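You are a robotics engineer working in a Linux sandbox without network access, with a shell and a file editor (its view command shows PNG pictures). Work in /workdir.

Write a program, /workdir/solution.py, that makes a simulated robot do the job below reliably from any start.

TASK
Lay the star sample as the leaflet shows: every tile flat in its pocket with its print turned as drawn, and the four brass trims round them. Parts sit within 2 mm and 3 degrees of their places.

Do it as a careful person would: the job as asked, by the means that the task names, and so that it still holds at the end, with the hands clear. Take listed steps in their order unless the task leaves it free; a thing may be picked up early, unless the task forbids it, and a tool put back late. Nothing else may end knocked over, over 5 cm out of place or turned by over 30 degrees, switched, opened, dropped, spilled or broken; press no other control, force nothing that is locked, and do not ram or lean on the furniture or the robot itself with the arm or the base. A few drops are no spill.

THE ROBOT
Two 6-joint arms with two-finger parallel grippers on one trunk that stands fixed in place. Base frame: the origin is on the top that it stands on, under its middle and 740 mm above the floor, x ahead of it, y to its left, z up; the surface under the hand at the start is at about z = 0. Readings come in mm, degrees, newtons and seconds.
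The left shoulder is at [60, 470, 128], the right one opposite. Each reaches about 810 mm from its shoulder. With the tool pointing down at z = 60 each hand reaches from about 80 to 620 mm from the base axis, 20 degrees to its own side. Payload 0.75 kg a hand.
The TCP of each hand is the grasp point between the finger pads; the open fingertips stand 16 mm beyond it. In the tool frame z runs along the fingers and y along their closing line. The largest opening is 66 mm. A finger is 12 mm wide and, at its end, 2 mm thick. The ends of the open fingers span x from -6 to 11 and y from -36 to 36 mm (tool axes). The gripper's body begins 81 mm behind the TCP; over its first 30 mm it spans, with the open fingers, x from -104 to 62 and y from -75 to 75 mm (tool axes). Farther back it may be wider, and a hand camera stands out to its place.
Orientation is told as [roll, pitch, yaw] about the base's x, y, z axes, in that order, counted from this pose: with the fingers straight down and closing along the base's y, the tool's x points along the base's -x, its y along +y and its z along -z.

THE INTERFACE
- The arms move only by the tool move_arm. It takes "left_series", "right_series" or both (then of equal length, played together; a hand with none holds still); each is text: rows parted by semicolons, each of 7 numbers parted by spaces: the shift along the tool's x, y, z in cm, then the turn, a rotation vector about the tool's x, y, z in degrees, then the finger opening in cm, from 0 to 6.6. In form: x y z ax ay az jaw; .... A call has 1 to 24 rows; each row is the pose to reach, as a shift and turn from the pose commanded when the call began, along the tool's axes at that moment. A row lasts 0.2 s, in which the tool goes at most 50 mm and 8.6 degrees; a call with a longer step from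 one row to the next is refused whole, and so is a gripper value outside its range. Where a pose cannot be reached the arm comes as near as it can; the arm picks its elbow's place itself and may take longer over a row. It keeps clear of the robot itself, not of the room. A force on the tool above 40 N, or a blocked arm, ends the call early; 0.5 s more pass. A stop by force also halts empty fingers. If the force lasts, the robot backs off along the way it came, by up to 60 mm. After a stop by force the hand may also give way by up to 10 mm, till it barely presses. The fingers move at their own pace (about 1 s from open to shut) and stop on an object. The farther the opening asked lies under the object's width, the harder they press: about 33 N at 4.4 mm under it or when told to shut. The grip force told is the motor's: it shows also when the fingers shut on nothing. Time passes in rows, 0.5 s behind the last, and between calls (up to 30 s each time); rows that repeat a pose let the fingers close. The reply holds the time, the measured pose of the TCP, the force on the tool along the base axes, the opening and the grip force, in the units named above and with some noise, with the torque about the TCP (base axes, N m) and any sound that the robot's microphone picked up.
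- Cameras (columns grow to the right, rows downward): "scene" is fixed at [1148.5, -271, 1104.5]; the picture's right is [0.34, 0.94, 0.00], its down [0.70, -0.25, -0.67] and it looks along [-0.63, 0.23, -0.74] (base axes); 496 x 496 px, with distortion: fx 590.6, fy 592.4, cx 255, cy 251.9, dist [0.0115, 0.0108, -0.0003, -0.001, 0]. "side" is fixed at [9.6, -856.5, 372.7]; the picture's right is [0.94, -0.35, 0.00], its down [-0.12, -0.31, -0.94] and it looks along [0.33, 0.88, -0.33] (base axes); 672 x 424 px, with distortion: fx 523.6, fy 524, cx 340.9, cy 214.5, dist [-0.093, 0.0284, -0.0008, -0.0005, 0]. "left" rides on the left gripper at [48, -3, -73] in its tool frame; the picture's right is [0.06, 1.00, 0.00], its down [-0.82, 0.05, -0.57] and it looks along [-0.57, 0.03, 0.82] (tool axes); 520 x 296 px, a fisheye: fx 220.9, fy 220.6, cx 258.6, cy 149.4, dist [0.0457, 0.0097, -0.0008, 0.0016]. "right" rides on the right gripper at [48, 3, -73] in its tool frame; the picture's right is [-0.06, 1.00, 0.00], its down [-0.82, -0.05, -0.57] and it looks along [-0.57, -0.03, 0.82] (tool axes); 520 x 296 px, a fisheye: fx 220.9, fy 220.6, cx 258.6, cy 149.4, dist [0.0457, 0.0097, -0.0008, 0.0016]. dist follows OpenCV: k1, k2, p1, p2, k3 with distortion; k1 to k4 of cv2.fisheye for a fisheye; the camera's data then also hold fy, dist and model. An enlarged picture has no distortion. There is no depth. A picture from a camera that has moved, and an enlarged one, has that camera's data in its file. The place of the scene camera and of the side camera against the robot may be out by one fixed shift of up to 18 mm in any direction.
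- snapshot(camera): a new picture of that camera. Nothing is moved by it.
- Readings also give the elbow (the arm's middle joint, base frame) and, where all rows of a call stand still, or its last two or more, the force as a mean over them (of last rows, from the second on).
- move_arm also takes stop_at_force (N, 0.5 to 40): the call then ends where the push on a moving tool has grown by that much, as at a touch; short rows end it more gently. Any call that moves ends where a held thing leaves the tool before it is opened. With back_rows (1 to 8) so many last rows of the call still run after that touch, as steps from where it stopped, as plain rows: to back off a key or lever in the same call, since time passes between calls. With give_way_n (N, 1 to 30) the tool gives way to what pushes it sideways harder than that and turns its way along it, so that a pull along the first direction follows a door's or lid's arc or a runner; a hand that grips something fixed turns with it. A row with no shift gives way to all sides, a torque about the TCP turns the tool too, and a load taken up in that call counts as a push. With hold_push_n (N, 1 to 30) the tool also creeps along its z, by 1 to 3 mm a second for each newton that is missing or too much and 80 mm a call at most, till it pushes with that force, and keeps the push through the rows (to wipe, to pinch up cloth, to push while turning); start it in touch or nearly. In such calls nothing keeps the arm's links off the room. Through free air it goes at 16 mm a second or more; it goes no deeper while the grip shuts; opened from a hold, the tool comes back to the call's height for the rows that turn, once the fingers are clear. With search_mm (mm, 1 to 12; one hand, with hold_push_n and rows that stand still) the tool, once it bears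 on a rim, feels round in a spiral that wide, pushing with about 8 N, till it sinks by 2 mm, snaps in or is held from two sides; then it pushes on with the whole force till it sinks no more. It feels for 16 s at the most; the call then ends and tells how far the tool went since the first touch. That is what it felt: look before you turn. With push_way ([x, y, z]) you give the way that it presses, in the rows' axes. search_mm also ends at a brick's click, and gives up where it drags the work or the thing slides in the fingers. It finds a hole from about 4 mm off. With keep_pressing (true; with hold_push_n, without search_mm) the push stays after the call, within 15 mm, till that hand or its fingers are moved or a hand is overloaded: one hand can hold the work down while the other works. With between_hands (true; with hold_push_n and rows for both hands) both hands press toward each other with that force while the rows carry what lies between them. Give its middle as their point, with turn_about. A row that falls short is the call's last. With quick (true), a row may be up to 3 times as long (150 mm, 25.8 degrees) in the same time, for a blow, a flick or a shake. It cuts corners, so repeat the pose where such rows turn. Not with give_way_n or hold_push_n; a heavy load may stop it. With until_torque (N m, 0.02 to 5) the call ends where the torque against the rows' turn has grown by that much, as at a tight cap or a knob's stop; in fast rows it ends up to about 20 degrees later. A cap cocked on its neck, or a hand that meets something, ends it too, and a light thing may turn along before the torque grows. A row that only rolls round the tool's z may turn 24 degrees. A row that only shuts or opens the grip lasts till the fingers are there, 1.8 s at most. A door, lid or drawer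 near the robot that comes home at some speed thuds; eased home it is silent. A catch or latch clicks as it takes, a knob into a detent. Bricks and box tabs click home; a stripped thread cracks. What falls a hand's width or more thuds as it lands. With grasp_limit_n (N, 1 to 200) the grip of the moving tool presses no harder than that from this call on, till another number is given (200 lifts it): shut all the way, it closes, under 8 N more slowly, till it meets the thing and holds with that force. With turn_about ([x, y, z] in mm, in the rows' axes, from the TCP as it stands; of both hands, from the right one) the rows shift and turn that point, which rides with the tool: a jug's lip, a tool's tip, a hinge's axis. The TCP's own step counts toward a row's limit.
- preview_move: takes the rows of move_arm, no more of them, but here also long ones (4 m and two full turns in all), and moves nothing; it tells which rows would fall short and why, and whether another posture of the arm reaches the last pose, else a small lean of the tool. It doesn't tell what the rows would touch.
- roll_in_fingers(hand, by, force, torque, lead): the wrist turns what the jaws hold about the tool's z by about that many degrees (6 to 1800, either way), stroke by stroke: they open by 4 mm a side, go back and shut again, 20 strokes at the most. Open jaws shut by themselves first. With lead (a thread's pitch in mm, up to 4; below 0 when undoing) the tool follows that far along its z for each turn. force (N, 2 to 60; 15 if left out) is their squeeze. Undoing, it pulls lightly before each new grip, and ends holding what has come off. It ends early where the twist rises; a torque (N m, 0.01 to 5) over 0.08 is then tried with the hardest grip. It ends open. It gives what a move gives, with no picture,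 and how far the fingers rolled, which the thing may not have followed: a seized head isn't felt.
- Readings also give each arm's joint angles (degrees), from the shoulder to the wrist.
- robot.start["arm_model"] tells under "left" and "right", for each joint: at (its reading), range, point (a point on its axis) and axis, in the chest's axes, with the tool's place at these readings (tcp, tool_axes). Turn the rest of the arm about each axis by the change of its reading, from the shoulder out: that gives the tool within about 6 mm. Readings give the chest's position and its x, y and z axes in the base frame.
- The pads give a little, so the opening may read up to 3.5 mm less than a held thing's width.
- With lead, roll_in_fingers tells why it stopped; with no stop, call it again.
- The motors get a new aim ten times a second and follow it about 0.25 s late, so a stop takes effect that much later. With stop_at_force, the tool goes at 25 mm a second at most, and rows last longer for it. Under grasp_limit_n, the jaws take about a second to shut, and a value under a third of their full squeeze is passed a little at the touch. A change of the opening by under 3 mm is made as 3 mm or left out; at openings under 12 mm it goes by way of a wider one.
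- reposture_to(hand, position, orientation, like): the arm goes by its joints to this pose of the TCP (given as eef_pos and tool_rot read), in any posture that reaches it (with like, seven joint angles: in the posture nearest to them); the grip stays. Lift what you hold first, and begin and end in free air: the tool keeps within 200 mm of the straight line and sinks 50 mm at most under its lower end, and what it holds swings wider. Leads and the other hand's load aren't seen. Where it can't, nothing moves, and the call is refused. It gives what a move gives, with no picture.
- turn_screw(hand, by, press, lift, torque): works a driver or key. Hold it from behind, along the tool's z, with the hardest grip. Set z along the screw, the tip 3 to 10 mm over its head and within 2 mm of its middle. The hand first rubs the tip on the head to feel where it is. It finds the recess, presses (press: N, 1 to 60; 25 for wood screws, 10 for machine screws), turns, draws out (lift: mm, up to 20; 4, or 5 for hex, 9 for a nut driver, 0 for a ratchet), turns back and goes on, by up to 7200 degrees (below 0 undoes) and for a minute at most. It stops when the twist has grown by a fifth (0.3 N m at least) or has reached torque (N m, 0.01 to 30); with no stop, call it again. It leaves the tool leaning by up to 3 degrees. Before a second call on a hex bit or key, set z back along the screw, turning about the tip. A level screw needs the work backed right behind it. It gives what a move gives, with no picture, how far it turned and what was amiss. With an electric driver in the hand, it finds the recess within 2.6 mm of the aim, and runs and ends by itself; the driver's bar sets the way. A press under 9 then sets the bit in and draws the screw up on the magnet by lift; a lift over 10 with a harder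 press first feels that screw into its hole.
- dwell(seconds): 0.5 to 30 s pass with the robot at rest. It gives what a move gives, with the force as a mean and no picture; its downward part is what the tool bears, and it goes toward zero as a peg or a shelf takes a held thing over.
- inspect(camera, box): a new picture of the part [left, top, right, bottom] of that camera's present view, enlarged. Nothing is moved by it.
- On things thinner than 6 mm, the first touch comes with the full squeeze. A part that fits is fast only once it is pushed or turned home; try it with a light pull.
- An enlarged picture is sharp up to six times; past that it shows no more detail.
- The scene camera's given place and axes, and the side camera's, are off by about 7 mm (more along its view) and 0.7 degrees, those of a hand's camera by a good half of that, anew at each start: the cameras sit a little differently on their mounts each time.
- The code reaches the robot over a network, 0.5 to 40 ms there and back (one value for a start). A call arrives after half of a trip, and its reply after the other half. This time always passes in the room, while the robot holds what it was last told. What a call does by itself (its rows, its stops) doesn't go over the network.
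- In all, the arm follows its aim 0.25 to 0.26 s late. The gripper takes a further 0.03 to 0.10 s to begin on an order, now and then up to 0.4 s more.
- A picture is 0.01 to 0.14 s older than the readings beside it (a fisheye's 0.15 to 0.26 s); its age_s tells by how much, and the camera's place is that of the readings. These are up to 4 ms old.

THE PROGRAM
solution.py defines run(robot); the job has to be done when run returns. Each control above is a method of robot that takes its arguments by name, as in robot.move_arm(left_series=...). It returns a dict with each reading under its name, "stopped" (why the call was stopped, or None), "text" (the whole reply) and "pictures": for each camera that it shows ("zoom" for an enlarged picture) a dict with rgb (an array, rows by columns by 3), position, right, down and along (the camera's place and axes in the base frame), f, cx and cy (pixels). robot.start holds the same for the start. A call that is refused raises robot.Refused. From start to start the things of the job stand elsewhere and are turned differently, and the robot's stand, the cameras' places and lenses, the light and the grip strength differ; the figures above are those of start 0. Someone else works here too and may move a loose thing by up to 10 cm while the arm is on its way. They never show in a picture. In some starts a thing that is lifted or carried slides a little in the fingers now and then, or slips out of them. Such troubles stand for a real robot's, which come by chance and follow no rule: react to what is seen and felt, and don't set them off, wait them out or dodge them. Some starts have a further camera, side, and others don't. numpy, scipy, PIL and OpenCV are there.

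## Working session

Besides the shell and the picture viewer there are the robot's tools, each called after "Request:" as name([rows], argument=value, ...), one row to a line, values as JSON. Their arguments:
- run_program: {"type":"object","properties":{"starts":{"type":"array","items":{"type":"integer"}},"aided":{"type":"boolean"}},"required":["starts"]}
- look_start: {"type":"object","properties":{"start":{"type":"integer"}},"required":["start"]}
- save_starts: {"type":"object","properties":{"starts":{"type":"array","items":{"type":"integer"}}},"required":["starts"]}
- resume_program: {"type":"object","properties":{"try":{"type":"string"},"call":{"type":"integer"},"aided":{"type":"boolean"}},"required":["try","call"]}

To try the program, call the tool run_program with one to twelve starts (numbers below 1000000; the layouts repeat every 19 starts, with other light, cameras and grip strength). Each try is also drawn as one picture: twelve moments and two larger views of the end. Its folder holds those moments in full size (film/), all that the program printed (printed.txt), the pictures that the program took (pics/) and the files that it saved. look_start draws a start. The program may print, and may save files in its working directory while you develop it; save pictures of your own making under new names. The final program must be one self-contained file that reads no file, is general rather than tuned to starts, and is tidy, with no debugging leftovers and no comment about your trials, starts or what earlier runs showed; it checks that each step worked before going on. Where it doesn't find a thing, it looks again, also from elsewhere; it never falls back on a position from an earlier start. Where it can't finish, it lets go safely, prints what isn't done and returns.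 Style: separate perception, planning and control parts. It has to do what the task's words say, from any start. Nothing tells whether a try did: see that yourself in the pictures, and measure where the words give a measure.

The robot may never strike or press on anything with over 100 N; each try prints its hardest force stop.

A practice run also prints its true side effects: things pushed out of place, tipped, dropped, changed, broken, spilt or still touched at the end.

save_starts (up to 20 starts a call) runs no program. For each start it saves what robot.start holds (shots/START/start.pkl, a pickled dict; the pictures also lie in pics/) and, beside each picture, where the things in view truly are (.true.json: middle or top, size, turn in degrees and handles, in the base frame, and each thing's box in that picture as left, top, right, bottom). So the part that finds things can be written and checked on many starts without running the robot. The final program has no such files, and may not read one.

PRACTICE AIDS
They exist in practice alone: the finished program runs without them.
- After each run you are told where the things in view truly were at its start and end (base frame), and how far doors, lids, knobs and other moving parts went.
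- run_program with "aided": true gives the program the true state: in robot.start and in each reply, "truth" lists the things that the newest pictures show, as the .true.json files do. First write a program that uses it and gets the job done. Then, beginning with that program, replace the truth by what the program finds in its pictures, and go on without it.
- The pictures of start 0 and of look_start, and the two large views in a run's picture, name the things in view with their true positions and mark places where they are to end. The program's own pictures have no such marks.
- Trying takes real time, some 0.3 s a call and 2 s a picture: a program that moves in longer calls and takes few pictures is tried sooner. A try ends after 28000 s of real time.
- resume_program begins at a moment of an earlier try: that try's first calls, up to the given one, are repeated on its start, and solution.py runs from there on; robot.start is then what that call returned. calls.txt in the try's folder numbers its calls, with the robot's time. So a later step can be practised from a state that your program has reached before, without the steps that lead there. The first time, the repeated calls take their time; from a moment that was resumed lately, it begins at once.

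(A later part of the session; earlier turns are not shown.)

```bash
cd /workdir; cat src/g_arm.py src/h_bench.py
```

```text
# ======================================================================================================
# Control: one soft arm and its camera
# ======================================================================================================

WIDE, CLOSE = (112, 0, 408, 296), (150, 0, 370, 220)


class Mishap(Exception):
    """A step did not go as planned: the hand met something, lost its load, or a thing was not where expected."""


class GridLost(Mishap):
    """The grid does not show where it was."""


class Load:
    """A part in the fingers, in the tool's axes: what was known as it was gripped, and how it sits now.

    Its refuge is a pose of the tool at which it can be let go, over a surface at the height floor.
    """

    def __init__(self, grasp, tool):
        self.part, self.breadth, self.opening = grasp.part, grasp.breadth, grasp.opening
        self.refuge, self.floor = tool, grasp.part.bottom
        self.known = grasp.part.carried(inverse(tool))
        face = aligned(self.known.pose @ grasp.face, np.array([0.0, 1.0, 0.0]))
        face[1, 3] = 0
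        self.known.pose = self.pose = face @ inverse(grasp.face)
        free = np.diag([1, 0, 1, 0, 1, 0])
        self.known.spread = free @ self.known.spread @ free + spread_of((0.2, 0.5, 0.2), (0.4, 0.3, 0.6))


class Arm:
    """Brings the fingers to poses in the room, allowing for the joints' offsets, sag and friction.

    A joint only follows once its command is some way ahead, so the commands lead the joints by the middle
    (sag) and the half width (slack) of that dead band. Both are learned further from every small step.
    """

    SCATTER = np.array([0.08, 0.14, 0.18, 0.15, 0.2, 0.18])

    def __init__(self, robot, side):
        self.robot, self.side, self.outward = robot, side, 1 if side == "left" else -1
        self.chain = Chain(robot.start, side)
        self.offsets, self.drift = np.zeros(6), np.zeros(6)
        self.sag, self.slack = np.array([0, -1.1, -0.58, 0, 0, 0]), np.array([0.3, 0.66, 0.43, 0.07, 0.13, 0.18])
        self.mounts, self.mount_error, self.white = {}, np.eye(4), np.ones(3)
        self.opening, self.load, self.troubles = FULL_OPENING, None, []
        self.read(robot.start)
        self.command = self.reading

    def read(self, reply):
        def value(name):
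            return np.array(reply[f"{self.side}_{name}"], float)
        axes = Rotation.from_euler("xyz", value("tool_rot"), degrees=True).as_matrix() @ TOOL_DOWN
        self.reading, self.all_joints = frame(value("eef_pos"), axes), value("joint angles")
        joints = self.chain.solve(self.reading, self.all_joints[Chain.JOINTS])
        self.joints = self.all_joints[Chain.JOINTS] if joints is None else joints
        self.width, self.force = float(value("grip_width")), value("contact_force")

    @property
    def tool(self):
        """Where the tool is believed to be in truth."""
        return twisted(self.chain.place(self.joints + self.offsets), self.drift)

    @property
    def holds(self):
        return self.load is not None and abs(self.width - self.load.breadth + 1) < 2.5

    def locate(self, tool):
        """Take it that the tool is now at this pose."""
        self.drift = twist_between(self.chain.place(self.joints + self.offsets), tool)

    def joints_for(self, tool):
        joints = self.chain.reach(twisted(tool, -self.drift), self.offsets)
        if joints is None:
            raise Mishap("a pose is out of reach")
        return joints

    def look(self, box=WIDE):
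        picture = self.robot.inspect(camera=self.side, box=list(box))["pictures"]["zoom"]
        if box not in self.mounts:
            axes = np.transpose([picture["right"], picture["down"], picture["along"]])
            self.mounts[box] = inverse(self.reading) @ frame(picture["position"], axes)
            self.mounts[box][:3, 3] = next(iter(self.mounts.values()))[:3, 3]
        return View(picture, self.mount_error @ self.mounts[box], self.tool, self.width, self.white)

    def lead(self, joints, way=0.0):
        """The pose to command for these angles when the joints move this way; the shoulder lags more far out."""
        far = np.eye(6)[1] * (self.chain.span(joints) - 450) / 100
        return self.chain.place(joints + self.sag - 0.28 * far + way * (self.slack + 0.1 * far))

    def call(self, control, **arguments):
        try:
            reply = control(**arguments)
        except self.robot.Refused as refusal:
            raise Mishap(str(refusal)) from refusal
        self.read(reply)
        if reply["stopped"]:
            self.command = self.lead(self.joints)
            raise Mishap(reply["stopped"])

    def send(self, poses):
        """Command these poses, one row each or as many as the step to it needs."""
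        steps = []
        for before, after in zip([self.command, *poses], poses):
            step = twist_between(before, after)
            count = int(max(np.linalg.norm(step[:3]) / 49, np.linalg.norm(step[3:]) / 8.4)) + 1
            steps += [twisted(before, step * (k + 1) / count) for k in range(count)]
        for first in range(0, len(steps), 24):
            part, back = steps[first:first + 24], inverse(self.command)
            twists = [twist_between(np.eye(4), back @ each) for each in part]
            rows = [" ".join(f"{v:.4f}" for v in (*t[:3] / 10, *t[3:], self.opening / 10)) for t in twists]
            self.call(self.robot.move_arm, **{f"{self.side}_series": "; ".join(rows)})
            self.command = part[-1]

    def move(self, *tools, pace=30.0):
        """Move the tool through these poses on straight lines."""
        path, way, rows = [self.joints], np.zeros(6), []
        for tool in tools:
            path += self.chain.line(path[-1], self.joints_for(tool), pace)
        if any(joints is None for joints in path):
            raise Mishap("the way is out of reach")
        for before, after in zip(path, path[1:]):
            way = np.where(np.abs(after - before) > 0.01, np.sign(after - before), way)
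            rows += [self.lead(joints, way) for joints in ([after] if rows else [before, after])]
        self.send([*rows, rows[-1], self.lead(path[-1])])

    def miss(self, tool):
        """The twist that the fingertips still have to make, in the level axes of that pose."""
        twist = twist_between(self.tool @ pose(FINGERTIP), tool @ pose(FINGERTIP))
        return (twist.reshape(2, 3) @ heading(tool)).ravel()

    def nudge(self, tool, tolerance, clearance=0.0):
        """One small step toward a pose, or to clearance mm above it.

        Every joint that moves ends a little off, so of the three big ones only those move that have to.
        """
        now, slope = self.chain.forward(self.joints + self.offsets)
        slope[:3] += np.radians(np.cross(slope[3:].T, now[:3, :3] @ FINGERTIP)).T
        slope = np.kron(np.eye(2), heading(tool).T) @ slope / tolerance[:, None]
        miss, choices = self.miss(tool) / tolerance, []
        for big in itertools.product((0, 1), repeat=3):
            moved = np.r_[big, 1, 1, 1]
            solver = np.linalg.pinv(slope * moved)
            spread = np.linalg.norm(slope * moved * self.SCATTER, axis=1)
            if (np.abs(miss - slope @ solver @ miss) < 0.7).all():
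                choices.append((spread @ spread, spread[2], moved, solver))
        _, spread, moved, solver = min(choices, key=lambda choice: choice[0])
        step = solver @ miss
        lift = max(clearance / tolerance[2], 1.2 * spread - 0.7, 0.0)
        if clearance:
            step += lift * np.linalg.pinv((slope * moved)[[0, 1, 2, 5]])[:, 2]
            way = np.sign(step)
        else:
            way, step = np.sign(step), step + lift * solver[:, 2]
        way *= moved * np.clip(np.abs(step) / 0.1 + (np.arange(6) < 3), 0, 1)
        start, shares = self.joints, [0.3, 0.6, 0.8, 0.95, 1, 1] if np.abs(step).max() > 1 else [1, 1]
        self.send([*(self.lead(start + share * step, way) for share in shares), self.lead(start + step)])
        short = 0.12 * np.clip(start + step - self.joints, -0.6, 0.6) * (step * way > 0.2)
        self.sag, self.slack = self.sag + short, np.clip(self.slack + short * way, 0.03, 1.2)

    def grip(self, opening):
        self.opening = opening
        self.send([self.command])

    def reseat(self, tool):
        """Go to a pose in free air by the joints, which also tells again exactly what is commanded."""
        like = self.all_joints.copy()
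        like[Chain.JOINTS] = self.joints_for(tool)
        command = self.lead(like[Chain.JOINTS])
        angles = Rotation.from_matrix(command[:3, :3] @ TOOL_DOWN).as_euler("xyz", degrees=True)
        self.call(self.robot.reposture_to, hand=self.side, position=command[:3, 3].tolist(),
                  orientation=angles.tolist(), like=like.tolist())
        self.command = command


# ======================================================================================================
# Control: looking round and keeping track of what lies where
# ======================================================================================================

class Bench:
    """The two arms and all that is known of the grid, the loose parts and the laid ones."""

    def __init__(self, robot):
        self.arms = [Arm(robot, "left"), Arm(robot, "right")]
        self.grid, self.loose, self.slots = Thing("grid", pose((300, 0, 0))), [], leaflet()
        self.busy, self.boards = None, []

    @property
    def laid(self):
        return [slot.part for slot in self.slots if slot.part]

    @property
    def obstacles(self):
        block = Shape(list(itertools.product((-RIM_OUTER, RIM_OUTER), (-RIM_OUTER, RIM_OUTER), (0, RIB_TOP))))
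        return [*self.loose, *self.laid, Thing("grid", self.grid.pose, block)]

    @property
    def busy_first(self):
        return sorted(self.arms, key=lambda arm: arm is not self.busy)

    def on_grid(self, part):
        return np.abs(carry(inverse(self.grid.pose) @ part.pose, part.shape.point)[:, :2]).max(1).min() < RIM_OUTER - 3

    def is_clear(self, part, place, margin):
        """Whether a part would keep this far from all other loose ones in that pose."""
        outline = carry(place, part.shape.point)
        return all(other.distance(outline) > margin for other in self.loose if other is not part)

    def spots(self, part):
        """The free poses in which a part can be put down for a while: before or behind the grid, or on a board."""
        away = RIM_OUTER + (35 if part.kind == "trim" else 55)
        middle = np.mean([board[1] for board in self.boards] or [0.0])
        spots = [pose((x, middle, 0), (0, 0, 90)) for x in self.grid.position[0] + (-away, away) if 105 < x < 465]
        spots += [pose((*board, BOARD_TOP)) for board in self.boards]
        block = self.obstacles[-1]
        return [spot @ pose(turn=turn * UP) for spot in spots for turn in (0, 180)
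                if self.is_clear(part, spot, 15) and block.distance(carry(spot, part.shape.point) * (1, 1, 0)) > 12]

    def parking(self, arm):
        return tool_pose((230, arm.outward * 400, 230))

    def use(self, arm):
        """Let this arm (or none) have the bench: the other one goes up and to its own side."""
        if self.busy not in (arm, None):
            self.park(self.busy)
        self.busy = arm

    def park(self, arm):
        self.rise(arm, 130)
        arm.move(self.parking(arm), pace=45)

    def rise(self, arm, height):
        """Bring the fingertips straight up to at least this height, drawing in as far as the reach demands."""
        if fingertip_height(arm.tool) < height - 8:
            joints = arm.chain.drawn_in(twisted(at_height(arm.tool, height), -arm.drift), arm.joints + arm.offsets)
            if joints is None:
                raise Mishap("the hand cannot be raised")
            arm.move(twisted(arm.chain.place(joints), arm.drift), pace=20)

    def travel(self, arm, goal, opening=None):
        """Go to a pose above the work; large turns are made well back from the leaflet."""
        self.use(arm)
        self.rise(arm, TRAVEL_HEIGHT)
        arm.drift, arm.opening, way = np.zeros(6), opening or arm.opening, []
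        if abs(arm.joints_for(goal) - arm.joints)[5] > 50 or arm.load and arm.load.part.kind == "trim":
            way = [pose((370 - tool[0, 3], 0, 0)) @ tool for tool in (arm.tool, goal) if tool[0, 3] > 380]
        arm.move(*way, goal, pace=30 if arm.load else 45)

    def view_from(self, arm, tool, box=WIDE):
        self.travel(arm, tool, FULL_OPENING)
        return arm.look(box)

    def view_down(self, place, box=WIDE, **way):
        """A view from above a place, set right by the grid if the place is on it; the busy arm took it."""
        choice = overhead(self.busy_first, place, **way)
        if choice is None:
            raise Mishap("a place cannot be looked at")
        view = self.view_from(*choice, box)
        if np.abs(carry(inverse(self.grid.pose), place[:3, 3])[:2]).max() < RIM_OUTER:
            view.landmarks = self.sight_grid(self.busy, view, 1.5)
        return view

    def calibrate(self):
        """Find the grid, and learn from several views of it each camera's mount and each arm's joint offsets."""
        for arm in self.arms:
            arm.reseat(tool_pose((*arm.tool[:2, 3], 260)))
        for arm in self.arms:
            arm.move(self.parking(arm), pace=45)
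        for _ in range(4):
            try:
                sightings = [sighting for arm in self.arms for sighting in self.study_grid(arm)]
                self.grid.pose, offsets = joint_offsets(sightings, self.grid.pose)
                for arm in self.arms:
                    arm.offsets, arm.drift = offsets[arm], np.zeros(6)
                dbg('grid', self.grid.position, yaw_of(self.grid.pose), [a.offsets for a in self.arms], 'worst', np.abs([twist_between(a.chain.place(q + a.offsets), self.grid.pose @ T) for a, q, T in sightings]).max(0))
                first = self.arms[0]
                return self.sight_grid(first, self.view_from(first, tool_pose(self.grid.position + (-80, 80, 110))))
            except Mishap as mishap:
                dbg('survey', mishap)
                self.free_hands()
        raise Mishap("the grid could not be made out")

    def study_grid(self, arm):
        """Sightings of the grid from four sides; the fingers, seen in all, tell how the camera is mounted."""
        views, joints = [self.find_grid(arm)], [arm.joints]
        floor = carry(self.grid.pose, [slot.pose[:3, 3] for slot in self.slots])
        colour = np.median(views[0].colours(floor, views[0].cover([]), 0.0), 0) * arm.white
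        arm.white = colour / colour.mean()
        for x, y, yaw in ((-90, 70, 0), (-10, 40, 90), (40, 80, -120)):
            arm.move(tool_pose(self.grid.position + (x, arm.outward * y, 110), arm.outward * yaw), pace=45)
            views.append(arm.look())
            joints.append(arm.joints)
        correction = fit_fingers(views)
        if correction is None:
            raise Mishap("the fingers could not be made out")
        arm.mount_error = correction @ arm.mount_error
        views[0].tool = views[0].tool @ inverse(correction)
        for k, view in enumerate(views):
            view.mount = correction @ view.mount
            if k:
                drift = twist_between(arm.chain.place(joints[k - 1]), views[k - 1].tool)
                view.tool = twisted(arm.chain.place(joints[k]), drift)
                self.sight_grid(arm, view, loose=3.0)
        return [(arm, angles, inverse(self.grid.pose) @ view.tool) for angles, view in zip(joints, views)]

    def find_grid(self, arm):
        """Find the grid afresh from high above; what is laid in it goes with it. Returns the view."""
        for x, y, yaw in ((230, 30, 0), (160, 90, 0), (280, 110, -40), (200, -20, 30)):
            view = self.view_from(arm, tool_pose((x, arm.outward * y, 230), arm.outward * yaw))
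            place = locate_grid(view, [inverse(self.grid.pose) @ part.pose for part in self.laid], self.laid)
            if place is not None:
                for part in self.laid:
                    part.pose = place @ inverse(self.grid.pose) @ part.pose
                self.grid.pose = place
                arm.locate(view.tool)
                return view
        raise Mishap("the grid is not in sight")

    def sight_grid(self, arm, view, loose=1.0, others=()):
        """Tell from a view where the tool is against the grid; loose scales how far off it may be.

        Returns the Edges of the grid and of each laid part.
        """
        believed, landmarks = view.tool, [self.grid, *self.laid]
        scale = loose * pixels_per_mm(view, carry(believed, FINGERTIP) * (1, 1, 0) + (0, 0, FLOOR))
        found = fit(view, landmarks, narrowing(max(5 * scale, 5)), spread_of(3 * loose, 0.7 * loose), others=others)
        share = sum(edges.count(2.0) for edges in found.values()) / max(sum(edges.expected for edges in found.values()), 60)
        jump = twist_between(believed @ pose(FINGERTIP), view.tool @ pose(FINGERTIP))
        view.note = 'grid %.2f %s' % (share, jump[[0, 1, 2, 5]])
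        if share < 0.5 or np.linalg.norm(jump[:3]) > 9 * loose or np.linalg.norm(jump[3:]) > 2 * loose:
            dbg(view.note)
            raise GridLost("the grid is not where it was")
        arm.locate(view.tool)
        return found

    def scan(self, view, middle, half):
        """Note the loose parts that a view shows round middle; returns those that were not known yet."""
        new = []
        for tile in find_tiles(view, middle, half, self.laid):
            same = [part for part in self.loose
                    if part.kind == tile.kind and np.linalg.norm((part.position - tile.position)[:2]) < 20]
            self.loose = [part for part in self.loose if part not in same] + [tile]
            new += [] if same else [tile]
        trims = [part for part in self.loose + self.laid if part.kind == "trim"]
        bars = [Thing("trim", raised(bar, -TRIM_HEIGHT / 2), rough=True) for bar in bar_guesses(view, middle, half, trims)]
        self.loose += bars
        return new + bars

    def study_trim(self, trim):
        """Look straight down on a rough trim to tell exactly where and how it lies; forget it if it is not there."""
        place = pose(trim.middle, (0, 0, yaw_of(trim.pose)))
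        for side in (None, None, 1, -1):
            view = self.view_down(place, towards=side and carry(place, (0, side, 0)))
            known = [part for part in self.loose + self.laid if part.kind == "trim" and not part.rough]
            bars = bar_guesses(view, place[:3, 3], 180, known)
            if not bars:
                self.loose.remove(trim)
                return
            aimed, place = place, min(bars, key=lambda bar: np.linalg.norm(carry(inverse(place), bar[:3, 3]) * (0.2, 1, 0)))
            trim.pose = raised(place, -TRIM_HEIGHT / 2)
            if (np.abs(carry(inverse(place), aimed[:3, 3])[:2]) < (25, 11)).all():
                seen = identify_trim(view, place, known, self.on_grid(trim))
                dbg('   study', place[:2, 3], ' '.join('%.0f/%.2f/%d/%.0f' % (s / 4, e.share(), shows_ends(e, known), np.degrees(np.arctan2(e.thing.pose[2, 1], e.thing.pose[2, 2]))) for s, e in sorted(identify_trim.fits, key=lambda x: -x[0])[:6]), seen and (seen.middle, round(yaw_of(seen.pose), 1), seen.pose[2, :3]))
                if seen:
                    trim.pose, trim.spread, trim.rough = seen.pose, seen.spread, False
                    self.loose = [part for part in self.loose if not part.rough or trim.distance([part.middle]) > 5]
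                    return

    def missing(self, kind):
        wanted = sum(slot.kind == kind and not slot.part for slot in self.slots)
        return wanted - sum(part.kind == kind for part in self.loose)

    def search(self, kinds):
        """Look over the bench, the likeliest places first, till enough parts of these kinds are known."""
        for x, y in ((220, 245), (220, 380), (140, 160), (320, 300), (140, 330), (300, 130), (260, 520), (200, 10)):
            for arm in self.busy_first:
                if all(self.missing(kind) <= 0 for kind in kinds):
                    return
                spot = np.array([x, self.grid.position[1] + arm.outward * y, 250])
                self.scan(self.view_from(arm, tool_pose(spot)), spot + (110, 0, 0), 240)

    def survey(self):
        """Find all the tiles; the middle of those on either side is the middle of a board."""
        self.search(["centre", "point", "corner"])
        for side in (1, -1):
            row = [part.position[:2] for part in self.loose
                   if part.kind != "trim" and side * (part.position - self.grid.position)[1] > 0]
            self.boards += [np.mean(row, 0)] if len(row) > 4 else []

    def gather(self, kind):
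        """The loose parts of one kind whose poses are known, looked for first if there are too few."""
        for _ in range(2):
            self.search([kind])
            for part in sorted(self.loose, key=lambda part: stretch(self.busy_first[0], part.pose)):
                if part.kind == kind and part.rough and part in self.loose:
                    self.study_trim(part)
            if kind != "trim" or self.missing(kind) <= 0:
                break
        return [part for part in self.loose if part.kind == kind and not part.rough]

    def look_for(self, part):
        """Look down on where a part was last; returns what is found anew of its kind near there, or None."""
        self.loose = [each for each in self.loose if each is not part]
        place = pose(part.middle, (0, 0, yaw_of(part.pose)))
        for yaws in ((90, -90), (0, 180)):
            view = self.view_down(place, yaws=yaws)
            found = [each for each in self.scan(view, place[:3, 3], 200) if each.kind == part.kind]
            if found:
                found = min(found, key=lambda each: np.linalg.norm(each.middle - part.middle))
                if found.rough:
                    self.study_trim(found)
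                return found if found in self.loose else None
        return None

    def doubtful(self):
        """The slots whose parts do not show in their places in views of the whole sample."""
        unseen = [slot for slot in self.slots if slot.part]
        for yaw in (90, 180, -90):
            if unseen:
                found = self.view_down(self.grid.pose, height=280.0, yaws=(yaw, yaw + 30, yaw - 30)).landmarks
                dbg('   overview', ' '.join('%.2f' % (found[slot.part].count(1.6) / max(found[slot.part].expected, 30)) for slot in unseen))
                unseen = [slot for slot in unseen if found[slot.part].count(1.6) < 0.7 * max(found[slot.part].expected, 30)]
        return unseen

    def free_hands(self):
        """After a mishap: get both hands up into free air and make sure of what they are commanded."""
        for arm in self.busy_first[::-1]:
            if not arm.holds and arm.load:
                arm.load, arm.opening = None, arm.load.opening
            try:
                self.rise(arm, TRAVEL_HEIGHT + 10)
            except Mishap as mishap:
                print(f"The {arm.side} hand did not rise freely: {mishap}")
            arm.reseat(at_least(arm.tool, TRAVEL_HEIGHT + 15) if arm is self.busy else self.parking(arm))
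```

```bash
cd /workdir; cat src/i_hands.py src/j_job.py
```

```text
# ======================================================================================================
# Control: taking parts and laying them
# ======================================================================================================

class Hands:
    """What the hands do with one part, steered by their cameras."""

    def __init__(self, bench):
        self.bench = bench

    def servo(self, arm, sight, aim, tolerance, hover=0.0, capture=np.inf, tries=14):
        """Look and nudge in turn till the fingertips are at aim(); the tolerance widens as the tries go by.

        The hand stays hover mm above that while it is farther off to the side, or turned more, than capture.
        """
        tolerance, hovers, held_up = np.array(tolerance, float), True, 0
        for count in range(tries):
            self.note = ''
            sight()
            miss = arm.miss(aim())
            dbg('      miss', miss, self.note)
            if (np.abs(miss) <= tolerance * (1 + count / tries)).all():
                return
            held_up = held_up + 1 if miss[2] < -3 and not hovers else 0
            if held_up == 2:
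                raise Mishap("the hand has come down on something")
            hovers = (np.abs(miss[[0, 1, 5]]) >= capture).any()
            arm.nudge(aim(), tolerance, hover * hovers)
        raise Mishap("the hand does not settle")

    def sight_part(self, arm, part, box, reach):
        """Correct a loose part's pose from a new picture; reach is how many mm it may be off."""
        bench, view, seen, before = self.bench, arm.look(box), copy.copy(part), part.pose
        if bench.on_grid(part):
            bench.sight_grid(arm, view, others=[part])
        others = [thing for thing in bench.loose + bench.laid if thing is not part]
        scale = pixels_per_mm(view, carry(view.tool, FINGERTIP) * (1, 1, 0) + UP * part.top)
        edges = refine_loose(view, seen, others, narrowing(reach * scale), reach, 4.0)
        moved = np.linalg.norm(seen.position - part.position)
        if edges.share(1.8) < 0.55 or moved > 2.5 * reach or not shows_print(view, seen):
            dbg('lost part %.2f' % edges.share(1.8), twist_between(before, seen.pose))
            raise Mishap(f"a {part.kind} part is not where it was")
        part.spread = part.spread + spread_of(reach / 9, reach / 30)
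        part.learn(seen.pose, edges.spread)
        if part.kind != "trim" and tilt_of(part.pose) < 4:
            part.learn(aligned(part.pose, UP), spread_of(100.0, (0.4, 0.4, 100.0)))
        self.note = 'part %.2f seen %s -> %s z %.1f tilt %.1f' % (edges.share(1.8), twist_between(before, seen.pose), twist_between(before, part.pose)[[0, 1, 2]], part.bottom, tilt_of(part.pose))

    def sight_load(self, arm):
        """Measure how the part sits in the fingers; returns the view, in which the part hides what is behind it."""
        if not arm.holds:
            raise Mishap("the part is not in the fingers")
        load = arm.load
        view = arm.look(WIDE if load.part.kind == "trim" else CLOSE)
        for reach, give in ((8, 2.0), (30, 6.0)):
            seen = Thing(load.part.kind, view.tool @ load.pose)
            spread = spread_of((2 * give, 1.0, 2 * give), (0.5, give, 1.0), view.tool[:3, :3])
            edges = fit(view, [seen], narrowing(reach), free={seen: spread})[seen]
            if edges.share(1.8) > 0.55:
                break
        else:
            dbg('held', edges.share(1.8))
            raise Mishap("the part cannot be made out in the fingers")
        part = load.known.carried(view.tool)
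        if not part.learn(seen.pose, edges.spread):
            dbg('SLID', twist_between(load.known.pose, inverse(view.tool) @ part.pose))
            load.known = part.carried(inverse(view.tool))
        load.pose = inverse(view.tool) @ part.pose
        self.note = 'held %.2f seen %s -> %s' % (edges.share(1.8), twist_between(load.known.pose, inverse(view.tool) @ seen.pose), twist_between(load.known.pose, load.pose)[[0, 1, 2, 4]])
        view.riders.append(carry(load.pose, part.shape.corners))
        return view

    def sight_both(self, arm, loose):
        view = self.sight_load(arm)
        self.bench.sight_grid(arm, view, loose)
        self.note += ' ' + view.note

    def take(self, arm, grasp):
        """Pick up a loose part; a trim's end is looked at first, to tell where its middle is."""
        bench, part = self.bench, grasp.part
        is_trim, height = part.kind == "trim", max(TRAVEL_HEIGHT, part.top + 30)
        if is_trim:
            bench.travel(arm, at_least(grasp.end_view, height), FULL_OPENING)
            self.sight_part(arm, part, CLOSE, 10.0)
            dbg('   end', self.note)
        bench.travel(arm, at_height(grasp.tool, height + 5), FULL_OPENING)
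        self.sight_part(arm, part, WIDE, 4.0 if is_trim else 7.0)
        dbg('   above', self.note)
        if grasp.make_room(bench.obstacles) == np.inf:
            raise Mishap("there is no room for the fingers")
        arm.opening = grasp.opening
        arm.move(backed(grasp.tool, grasp.depth + 7), pace=15)
        self.servo(arm, lambda: self.sight_part(arm, part, WIDE if is_trim else CLOSE, 3.0), lambda: grasp.tool,
                   (1.5, min(1.5, grasp.gap / 2.5), 1.1, 1.6, 1.6, 0.8 if is_trim else 1.5),
                   hover=grasp.depth + 5, capture=(4, max(grasp.gap - 3, 1.0), 3))
        self.close_on(arm, grasp)
        bench.loose.remove(part)
        arm.move(raised(arm.tool, 4), at_height(arm.tool, height), pace=12)
        self.sight_load(arm)
        dbg('   lifted', self.note)

    def close_on(self, arm, grasp):
        arm.grip(max(grasp.breadth - 10, 0))
        arm.load = Load(grasp, arm.tool)
        dbg('   gripped', arm.width, arm.load.pose[:3, 3], np.sqrt(np.diag(arm.load.known.spread)), arm.force)
        if not arm.holds:
            self.let_go(arm, grasp.opening)
            raise Mishap("the fingers did not close on the part as they should")

    def let_go(self, arm, opening):
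        arm.load.part.pose, arm.load = arm.tool @ arm.load.pose, None
        arm.grip(opening)

    def put(self, arm, place):
        """Let the held part go just over a place in the grid, with the fingertips clear of the laid tiles.

        A trim comes down a little outside its place, where the mitres of its neighbours leave it more room.
        """
        bench, part = self.bench, arm.load.part

        def aim(outward=0.0):
            tool = bench.grid.pose @ place @ pose((0, outward, RIM_TOP - FLOOR + 1.0)) @ inverse(arm.load.pose)
            return at_least(tool, TILE_TOP + 2.2)

        def sight():
            self.sight_both(arm, 0.6)
        bench.travel(arm, at_least(aim(), TRAVEL_HEIGHT))
        self.sight_both(arm, 1.5)
        dbg('   over', self.note)
        if part.kind == "trim":
            arm.move(raised(aim(4.0), 17), pace=12)
            self.servo(arm, sight, lambda: raised(aim(4.0), 2.5), (1.2, 1.2, 1.5, 1.5, 0.6, 0.4), 14.0, (2.2, 2.2, 0.8))
            self.servo(arm, sight, lambda: aim(0.6), (0.6, 0.55, 1.5, 1.5, 0.6, 0.25))
        else:
            arm.move(raised(aim(), 10), pace=12)
            self.servo(arm, sight, aim, (0.55, 0.55, 1.3, 1.5, 1.5, 0.6), 9.0, (2.2, 2.2, 1.5))
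        self.let_go(arm, arm.load.breadth + 10)
        part.pose = bench.grid.pose @ place
        bench.rise(arm, TRAVEL_HEIGHT)

    def set_down(self, arm):
        """Let the held part go just over its refuge; it is a loose part again."""
        load, part = arm.load, arm.load.part
        tool = raised(load.refuge, load.floor + 2.5 - carry(load.refuge @ load.pose, part.shape.corners)[:, 2].min())
        self.bench.travel(arm, at_least(tool, TRAVEL_HEIGHT))
        arm.move(raised(tool, 7), pace=12)
        self.servo(arm, lambda: None, lambda: tool, (2.5, 2.5, 1.3, 2.0, 1.5, 2.0))
        self.let_go(arm, load.opening)
        part.pose, part.spread, part.rough = raised(part.pose, -2.5), spread_of(6.0, 6.0), part.kind == "trim"
        self.bench.loose.append(part)
        self.bench.rise(arm, TRAVEL_HEIGHT)

    def move_aside(self, arm, grasp, spot):
        self.take(arm, grasp)
        arm.load.refuge, arm.load.floor = grasp.tool_over(spot), spot[2, 3]
        self.set_down(arm)

    def stand_up(self, giver, first, meeting, taker, second, spot):
        """Roll a lying trim upright by passing it from hand to hand over the grid, by which both hands steer."""
        bench, trim = self.bench, first.part
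        self.take(giver, first)
        bench.travel(giver, meeting @ inverse(giver.load.pose))
        self.sight_both(giver, 2.0)
        dbg('   meeting', self.note)
        trim.pose, trim.spread, second.part = giver.tool @ giver.load.pose, spread_of(1.5, 1.0), trim

        def sight(loose=0.8):
            view = taker.look()
            bench.sight_grid(taker, view, loose, others=[trim, hand_of(giver)])
            self.note = view.note
        try:
            taker.drift, taker.opening = np.zeros(6), second.opening
            taker.move(backed(second.tool, 90), backed(second.tool, 35))
            sight(2.0)
            dbg('   taker', self.note)
            taker.move(backed(second.tool, second.depth + 7), pace=12)
            self.servo(taker, sight, lambda: second.tool, (2.5, 1.2, 1.3, 1.6, 1.2, 1.0), second.depth + 5, (5, 3.5, 3))
            self.close_on(taker, second)
            taker.load.refuge, taker.load.floor, bench.busy = second.tool_over(spot), spot[2, 3], taker
            self.let_go(giver, first.opening)
        finally:
            free = giver if taker.load else taker
            free.move(backed(free.tool, 60), pace=15)
            bench.park(free)
        self.sight_load(taker)
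        dbg('   passed', self.note)
        self.set_down(taker)

    def lies_right(self, part, place, view):
        self.bench.sight_grid(self.bench.busy, view, others=[part])
        off = misfit(view, part, place, self.bench.laid)
        dbg('   misfit', off, twist_between(np.eye(4), inverse(place) @ part.pose), view.note)
        return (off < ((2.2, 2.0) if part.kind == "trim" else 1.35)).all()

    def settle(self, part, place, glance):
        """Whether a part lies flat in a place; a tile that rests on a rib there is drawn off it.

        With glance, a tile is first looked at from where the busy hand is.
        """
        bench = self.bench
        if part.kind == "trim":
            return self.lies_right(part, place, bench.view_down(place, towards=bench.grid.position, slants=(14, -14)))
        if glance and self.lies_right(part, place, bench.busy.look(CLOSE)):
            return True
        for tries_left in (3, 2, 1, 0):
            if self.lies_right(part, place, bench.view_down(place, CLOSE, height=170.0, yaws=(0, 90, 180, 270))):
                return True
            if not tries_left or not is_near(part.pose, place):
                return False
            self.coax(part, place)

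    def coax(self, tile, place):
        """Press lightly on a tile and draw it toward its pocket, on past it by what the arm gives."""
        dbg('COAX')
        bench, way = self.bench, twist_between(tile.pose, place) * (1, 1, 0, 0, 0, 1)
        choice = best_press(bench.busy_first, tile.pose)
        if choice is None:
            raise Mishap("a tile on a rib is out of reach")
        arm, tool = choice
        bench.travel(arm, at_height(tool, TRAVEL_HEIGHT), 24.0)
        bench.sight_grid(arm, arm.look(), others=[tile])
        pressing = at_height(tool, TILE_TOP - 1.5)
        arm.move(raised(pressing, 12), pace=12)
        arm.move(pressing, pace=3)
        dbg('   pressed', arm.miss(pressing), arm.force)
        arm.move(twisted(pressing, 1.2 * way + np.r_[3 * unit(way[:3]), 0, 0, 0]), pace=1.5)
        dbg('   drawn', arm.miss(pressing), arm.force)
        bench.rise(arm, TRAVEL_HEIGHT)
        tile.pose = twisted(tile.pose, twist_between(tile.pose, place) / 2)


# ======================================================================================================
# The job: the leaflet's steps in their order, and what to do after a mishap
# ======================================================================================================

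class Job:
    """Fills the slots step by step. After a mishap it looks where the part in hand has got to and takes that first."""

    ROUNDS = 20

    def __init__(self, robot):
        self.bench = Bench(robot)
        self.hands = Hands(self.bench)
        self.part = self.first = self.trouble = None

    def open_slots(self):
        return [slot for slot in self.bench.slots if not slot.part]

    def places(self, slot):
        return [self.bench.grid.pose @ place for place in slot.places()]

    def lay_sample(self):
        self.bench.calibrate()
        self.bench.survey()
        for _ in range(3):
            while self.open_slots():
                step = self.open_slots()[0].step
                self.persist(self.advance, lambda: all(slot.step != step for slot in self.open_slots()))
            self.persist(self.inspect_sample)
            if not self.open_slots():
                return

    def persist(self, action, done=None):
        """Repeat an action till done() holds, or else till it has once gone through; recover after each mishap."""
        for _ in range(self.ROUNDS):
            try:
                if self.trouble:
                    self.recover()
                if not (done and done()):
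                    checkpoint(self.bench)
                    action()
                if not done or done():
                    return
            except Mishap as mishap:
                dbg('MISHAP', mishap)
                print(f"Mishap: {mishap}")
                self.trouble, arm = mishap, self.bench.busy
                arm.troubles.append(arm.tool)
                if arm.load:
                    arm.load.part.pose = arm.tool @ arm.load.pose
        raise Mishap("too many tries have failed")

    def advance(self):
        """Lay one part of the step that is due, or else get one ready for that."""
        bench, kind = self.bench, self.open_slots()[0].kind
        stray = [part for part in bench.loose if bench.on_grid(part) and not part.rough]
        self.first = self.first if self.first in bench.loose else next(iter(stray), None)
        if self.first and self.first.kind != kind:
            parts, tried = [], self.move_aside(self.first)
        else:
            parts, slots = bench.gather(kind), [slot for slot in self.open_slots() if slot.kind == kind]
            lying, upright = ([part for part in parts if on_its_side(part) == side] for side in (True, False))
            pairs = pairings(bench.busy_first, upright, slots, bench.grid.pose, self.first)
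            pairs = [(part, slot) for part, slot in pairs if bench.is_clear(part, self.places(slot)[0], 1.0)]
            tried = self.stand_up(lying) or any(step(*pair) for step in (self.lay, self.move_aside) for pair in pairs)
        if not tried:
            self.part = self.first or next(iter(parts), None)
            raise Mishap(f"no {kind} part can be taken")

    def lay(self, part, slot):
        """Bring a part to its slot; returns whether there was a way to try that."""
        bench, places = self.bench, self.places(slot)
        choice = best_grasp(bench.arms, part, places, bench.obstacles)
        if not choice:
            return False
        (arm, grasp, k), self.part = choice, part
        dbg(arm.side, slot, 'from', part.position, 'yaw', grasp.yaw, 'lean', grasp.lean, 'gap', grasp.gap, 'shift', grasp.shift, 'slot yaw %.0f' % wrapped(yaw_of(places[k]) + grasp.yaw))
        self.hands.take(arm, grasp)
        self.hands.put(arm, slot.places()[k])
        self.accept(part, slot, places[k], glance=True)
        return True

    def accept(self, part, slot, place, glance=False):
        """Count a part as laid if it lies right in its slot; else it is a loose part, and the first to be taken."""
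        bench = self.bench
        bench.loose, slot.part = [each for each in bench.loose if each is not part], None
        if self.hands.settle(part, place, glance):
            slot.part, part.pose, part.rough, self.first = part, place, False, None
        else:
            dbg('NOT SEATED')
            self.first = bench.look_for(part)
        self.part = None

    def move_aside(self, part, slot=None):
        """Put a part on a free spot, one from which its slot can be reached; returns whether there was a way."""
        bench = self.bench
        spots = [spot for spot in bench.spots(part) if not slot or leads_on(bench.arms, part.kind, spot, self.places(slot))]
        choice = best_grasp(bench.arms, part, spots, bench.obstacles)
        if not choice:
            return False
        (arm, grasp, k), self.part = choice, part
        dbg('ASIDE', arm.side, part.kind, part.position, 'to', spots[k][:3, 3])
        self.hands.move_aside(arm, grasp, spots[k])
        self.first = bench.look_for(part)
        return True

    def stand_up(self, trims):
        """Stand up one of these lying trims; returns whether there was a way to try that."""
        bench = self.bench
        places = [place for slot in self.open_slots() for place in self.places(slot)]
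        middle = np.clip(bench.grid.position, (250, -40, 0), (330, 40, 0))
        for trim in trims:
            spots = [spot for spot in bench.spots(trim) if leads_on(bench.arms, "trim", spot, places)]
            choice = best_handover(bench.arms, trim, middle, spots, bench.obstacles)
            if choice:
                dbg('STAND UP', choice[0].side, trim.position, choice[1].yaw, choice[1].lean, choice[1].gap, 'to', choice[5][:3, 3])
                self.part = trim
                self.hands.stand_up(*choice)
                self.first = bench.look_for(trim)
                return True
        return False

    def inspect_sample(self):
        """Look over the finished sample, and closely at whatever does not plainly lie right."""
        for slot in self.bench.doubtful():
            dbg('DOUBT', slot)
            self.part = slot.part
            self.accept(slot.part, slot, slot.part.pose)

    def recover(self):
        """Put back what is still held, find the grid again if need be, and see where the part in hand is now."""
        bench = self.bench
        bench.free_hands()
        if bench.busy.load:
            self.hands.set_down(bench.busy)
        if isinstance(self.trouble, GridLost):
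            bench.find_grid(bench.busy)
        if self.part:
            self.part = self.first = bench.look_for(self.part)
            dbg('FOUND', self.part and (self.part.kind, self.part.middle, round(yaw_of(self.part.pose)), round(tilt_of(self.part.pose))))
        slots = self.open_slots()
        for slot in (slot for slot in slots if slot.step == slots[0].step):
            for place in self.places(slot):
                if self.part and self.part.kind == slot.kind and is_near(self.part.pose, place):
                    self.accept(self.part, slot, place)
        self.part = self.trouble = None

    def finish(self):
        """Leave the hands empty and clear, and tell what is not done."""
        bench = self.bench
        for _ in range(3):
            try:
                if self.trouble:
                    bench.free_hands()
                if bench.busy and bench.busy.load:
                    self.hands.set_down(bench.busy)
                bench.use(None)
                break
            except Mishap as mishap:
                print(f"The hands are not clear yet: {mishap}")
                self.trouble = mishap
        for slot in self.open_slots():
            print(f"Not done: {slot}")
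        if not self.open_slots():
            print("The sample is laid.")


def run(robot):
    job = Job(robot)
    try:
        job.lay_sample()
    except Mishap as mishap:
        print(f"Giving up: {mishap}")
        job.trouble = mishap
    job.finish()
```

```bash
cd /workdir/dev; cat b.sh wrap.py x6.py st.py f.sh ed.py t13.py t6.py t5.py
```

```text
#!/bin/sh
cd /workdir/dev; cat ../src/[a-z]_*.py "$@" wrap.py > ../solution.py; python3 -m py_compile ../solution.py

# ---------------- development wrapper ----------------
import pickle, time, traceback
np.set_printoptions(precision=2, suppress=True, linewidth=200)
class Rec:
    def __init__(s, robot):
        s.robot = robot; s.log = [('start', {}, s.strip(robot.start), None)]; s.start = robot.start; s.Refused = robot.Refused; s.tag = None; s.npic = 0; s.fits = []; s.t = 0
    def strip(s, r):
        d = dict(r); d['pictures'] = {c: {k: v for k, v in p.items() if k != 'rgb'} for c, p in r.get('pictures', {}).items()}
        d.pop('text', None)
        return d
    def __getattr__(s, name):
        def f(**kw):
            r = getattr(s.robot, name)(**kw)
            if name == 'inspect': s.npic += 1
            s.t = r.get('t', s.t)
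            s.log.append((name, kw, s.strip(r), s.tag)); return r
        return f
    def save(s): pickle.dump(s.log, open('log.pkl', 'wb')); pickle.dump(s.fits, open('fits.pkl', 'wb'))
REC = None
def dbg(*a):
    with open('dbg.txt', 'a') as f: print('[%d p%d t%.0f]' % (len(REC.log) - 1, REC.npic - 1, REC.t), *a, file=f)
    if str(a[0])[:3].isupper(): print('[%d]' % (len(REC.log) - 1), *[str(x)[:90] for x in a])
STATES = {}
def checkpoint(bench):
    robots = [a.robot for a in bench.arms]
    def plain(x):
        if isinstance(x, Thing): return (x.kind, x.pose, x.spread, x.rough)
    STATES[len(REC.log) - 1] = pickle.dumps(dict(arms=[{k: v for k, v in vars(a).items() if k in ('offsets', 'drift', 'sag', 'slack', 'mounts', 'mount_error', 'white', 'opening', 'command')} for a in bench.arms],
        grid=bench.grid.pose, loose=[plain(p) for p in bench.loose], laid=[plain(s.part) for s in bench.slots], busy=bench.arms.index(bench.busy) if bench.busy else None, start={k: REC.start[k] for k in ('arm_model', 'chest position')}, boards=bench.boards))
    pickle.dump(STATES, open('states.pkl', 'wb'))
def restore(robot, text):
    import base64
    d = pickle.loads(base64.b64decode(text)); robot.start = {**d['start'], **robot.start}; robot.log[0][2].update(d['start']); job = Job(robot); bench = job.bench
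    def thing(x):
        if x: t = Thing(x[0], x[1]); t.spread = x[2]; t.rough = len(x) > 3 and x[3]; return t
    for a, v in zip(bench.arms, d['arms']): vars(a).update(v)
    bench.grid.pose, bench.loose, bench.busy = d['grid'], [thing(x) for x in d['loose']], None if d['busy'] is None else bench.arms[d['busy']]
    bench.boards = d['boards']
    for s, x in zip(bench.slots, d['laid']): s.part = thing(x)
    return job
_look = Arm.look
def look(self, *a, **k):
    v = _look(self, *a, **k); v.number = REC.npic - 1; v.side = self.side; v.white = self.white; return v
Arm.look = look
_fit = fit
def fit(view, things, *a, **k):
    before = view.tool.copy(); f = _fit(view, things, *a, **k)
    REC.fits.append(dict(n=getattr(view, 'number', -1), side=getattr(view, 'side', None), white=getattr(view, 'white', None), before=before, tool=view.tool.copy(), mount=view.mount, opening=view.opening, things=[(t.kind, t.pose.copy(), f[t].count(), f[t].expected) for t in things]))
    return f
_run = globals().get('experiment') or run
def run(robot):
    global REC
    REC = Rec(robot); t0 = time.process_time()
    try: _run(REC)
    except Exception: print(traceback.format_exc())
    finally: print('cpu %.0f s, sim %.0f s, calls %d, pictures %d' % (time.process_time() - t0, REC.t, len(REC.log), REC.npic)); REC.save()
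_look2 = Arm.look
def look2(self, *a, **k):
    v = _look2(self, *a, **k); REC.fits.append(dict(n=v.number, side=v.side, white=v.white, before=v.tool, tool=v.tool, mount=v.mount, opening=v.opening, things=[], hold=self.load.pose if self.load else None)); return v
Arm.look = look2

def carry_on(job):
    job.bench.calibrate = job.bench.survey = lambda: None
    try: job.lay_sample()
    except Mishap as mishap: print('Giving up', mishap); job.trouble = mishap
    job.finish()
def experiment(robot):
    job = restore(robot, STATE)
    if job.bench.busy is None:
        for arm in job.bench.arms: arm.reseat(job.bench.parking(arm))
    carry_on(job)
import pickle,sys,glob,base64,numpy as np
np.set_printoptions(precision=1,suppress=True)
run=glob.glob('/workdir/runs/'+sys.argv[1])[0]; S=pickle.load(open(run+'/states.pkl','rb'))
print(list(S))
for k in sys.argv[2:]:
    d=pickle.loads(S[int(k)]); print(k,[(x[0],x[1][:3,3].round(1).tolist(),round(np.degrees(np.arctan2(x[1][1,0],x[1][0,0]))),x[3]) for x in d['loose']])
    open('state.py','w').write('STATE = %r\n'%base64.b64encode(S[int(k)]).decode())
#!/bin/bash
awk -F'[][ ]' -v a=$2 -v b=$3 '$2>=a && $2<=b' /workdir/runs/$1/dbg.txt | sed 's/np.float64//g; s/array//g; s/  */ /g; s/\[ /[/g; s/ \]/]/g' | cut -c1-${4:-200}
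def sub(f,a,b,n=1):
    import glob
    f=glob.glob('/workdir/src/'+f+'*')[0] if '/' not in f else f
    s=open(f).read(); assert a in s,(f,a); open(f,'w').write(s.replace(a,b) if n==0 else s.replace(a,b,n))
def cut(f,a,b,new):
    """replace from the start of a up to (not including) b"""
    import glob
    f=glob.glob('/workdir/src/'+f+'*')[0] if '/' not in f else f
    s=open(f).read(); i=s.index(a); j=s.index(b,i+1) if b else len(s); open(f,'w').write(s[:i]+new+s[j:])
from show import *
# on-grid identification and seated check on recorded views
def laid_at(run,call):
    S=pickle.load(open(glob.glob('/workdir/runs/'+run)[0]+'/states.pkl','rb')); d=pickle.loads(S[max(k for k in S if k<=call)])
    return d['grid'],[Thing(x[0],x[1]) for x in d['laid'] if x]
class B(Bench):
    def __init__(s): pass
class A:
    def locate(s,t): pass
for run,call,slot,ns in (('024_start3',470,0,(197,199,203,206,207,208,209)),('024_start6',482,0,(201,203,204,207)),('024_start12',470,1,(196,198,199,200,201,202,205)),('024_start7',510,0,(216,218,220,221,222,234,238,243)),('024_start7',630,0,(264,266,267,268)),('024_start7',670,3,(282,))):
    get,N=views(run); G,laid=laid_at(run,call); place=G@pose(turn=(0,0,90*slot))@pose((0,113.5,14))
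    for n in ns:
        v,f=get(n); grid=Thing('grid',G); fit(v,[grid,*laid],narrowing(12),spread_of(5,1.2)); known=[t for t in laid if t.kind=='trim']
        bars=bar_guesses(v,place[:3,3],180,known); bar=min(bars,key=lambda b:np.linalg.norm(b[:3,3]-place[:3,3]))
        t=identify_trim(v,bar,known,True); p=Thing('trim',place); off=misfit(v,p,place,laid)
        print(run,n,'cam',carry(inverse(place),v.camera[:3,3]).round(),'misfit',off,t and twist_between(np.eye(4),inverse(place)@t.pose),' '.join('%.0f/%.2f/%d/%.0f' % (s / 4, e.share(), shows_ends(e, known), np.degrees(np.arctan2(e.thing.pose[2, 1], e.thing.pose[2, 2]))) for s, e in sorted(identify_trim.fits, key=lambda x: -x[0])[:5]))
from lib import *
class R: pass
r=R(); r.start=pickle.load(open('/workdir/shots/1/start.pkl','rb'))
job=Job(r); b=job.bench
for gx in (270,317,350):
  for h in (300,270,240):
    print(gx,h,[ (lambda c: c and '%s %.1f'%(c[0].side[0],strain(*c)))(overhead(b.arms,pose((gx,0,0)),h,(y,))) for y in (90,0,180,-90,45,-45,135,-135)])
from lib import *
class R: pass
def checkpoint(b): pass
for K in [int(x) for x in sys.argv[1:]] or range(19):
    r=R(); r.start=pickle.load(open(f'/workdir/shots/{K}/start.pkl','rb')); tr=json.load(open(f'/workdir/shots/{K}/pics/000_scene.true.json'))['things']
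    job=Job(r); b=job.bench; b.grid.pose=pose((*tr[0]['centre'][:2],0),(0,0,wrapped(tr[0]['yaw'],90)))
    b.loose=[Thing(t['name'].split()[0],pose((*t['centre'][:2],12),(0,0,t['yaw']+180*('centre' in t['name'])))) for t in tr[1:]]
    gy=b.grid.position[1]
    miss=[k for k in ('centre','point','corner') if b.missing(k)>0]
    b.loose+=[Thing(miss[0],pose((449,[t for t in b.loose][-1].position[1],12)))]; b.survey()
    b.loose+=[Thing('trim',pose((342,gy+s*y,12),(0,0,90-90*s))) for s in (1,-1) for y in (350,395)]
    out=[];t=time.time()
    for step in (2,3,4,5,6):
        if step==6:
            for s in (1,-1):
                ly=Thing('trim',pose((342,gy+s*440,6))@pose(turn=(90,0,0))@pose((0,0,-9)))
                places=[p for sl in job.open_slots() for p in job.places(sl)]
                sp=[x for x in b.spots(ly) if leads_on(b.arms,'trim',x,places)]
                c=best_handover(b.arms,ly,np.clip(b.grid.position,(250,-40,0),(330,40,0)),sp,b.obstacles)
                out.append('[H %d %s %s]'%(len(sp),c[0].side[0],c[5][:2,3].round()) if c else 'NOHANDOVER')
                if c: print(c[1].lean,c[4].lean,c[2][:3,3],[a.chain.reach(T,a.offsets) for a,T in ((c[0],c[1].tool),(c[0],c[1].tool_at(c[2])),(c[3],c[4].tool),(c[3],c[4].tool_over(c[5])))])
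        for _ in range(4):
            kind=[s.kind for s in b.slots if s.step==step][0]
            pairs=pairings(b.arms,[p for p in b.loose if p.kind==kind],[s for s in b.slots if s.kind==kind and not s.part],b.grid.pose)
            if not pairs: out.append('none'); continue
            part,slot=pairs[0]; pl=job.places(slot); c=best_grasp(b.arms,part,pl,b.obstacles)
            b.loose.remove(part); slot.part=part
            if not c: out.append('FAIL'); continue
            a,g,k=c; T=g.tool_at(pl[k])
            # the way there must be solvable and level
            q0=a.joints_for(at_height(g.tool,60)); q1=a.joints_for(at_height(T,60)); P=a.chain.line(q0,q1,30); hold=inverse(g.tool)@part.pose
            bad=any(p is None for p in P) or max(tilt_of(a.chain.place(p)@hold) for p in P)>1 or np.abs(np.diff(P,axis=0)).max()>14 or (np.abs(np.array(P)[:,5])>172).any()
            if bad: print(np.array([p if p is not None else np.zeros(6) for p in P]))
            part.pose=pl[k]
            out.append('%s%d/%.0f%s%s'%(a.side[0],g.lean,strain(a,T),'' if g.gap==7 else 'g%.0f'%g.gap,'BAD' if bad else ''))
    print(K,' '.join(out),'%.0fs'%(time.time()-t))
```

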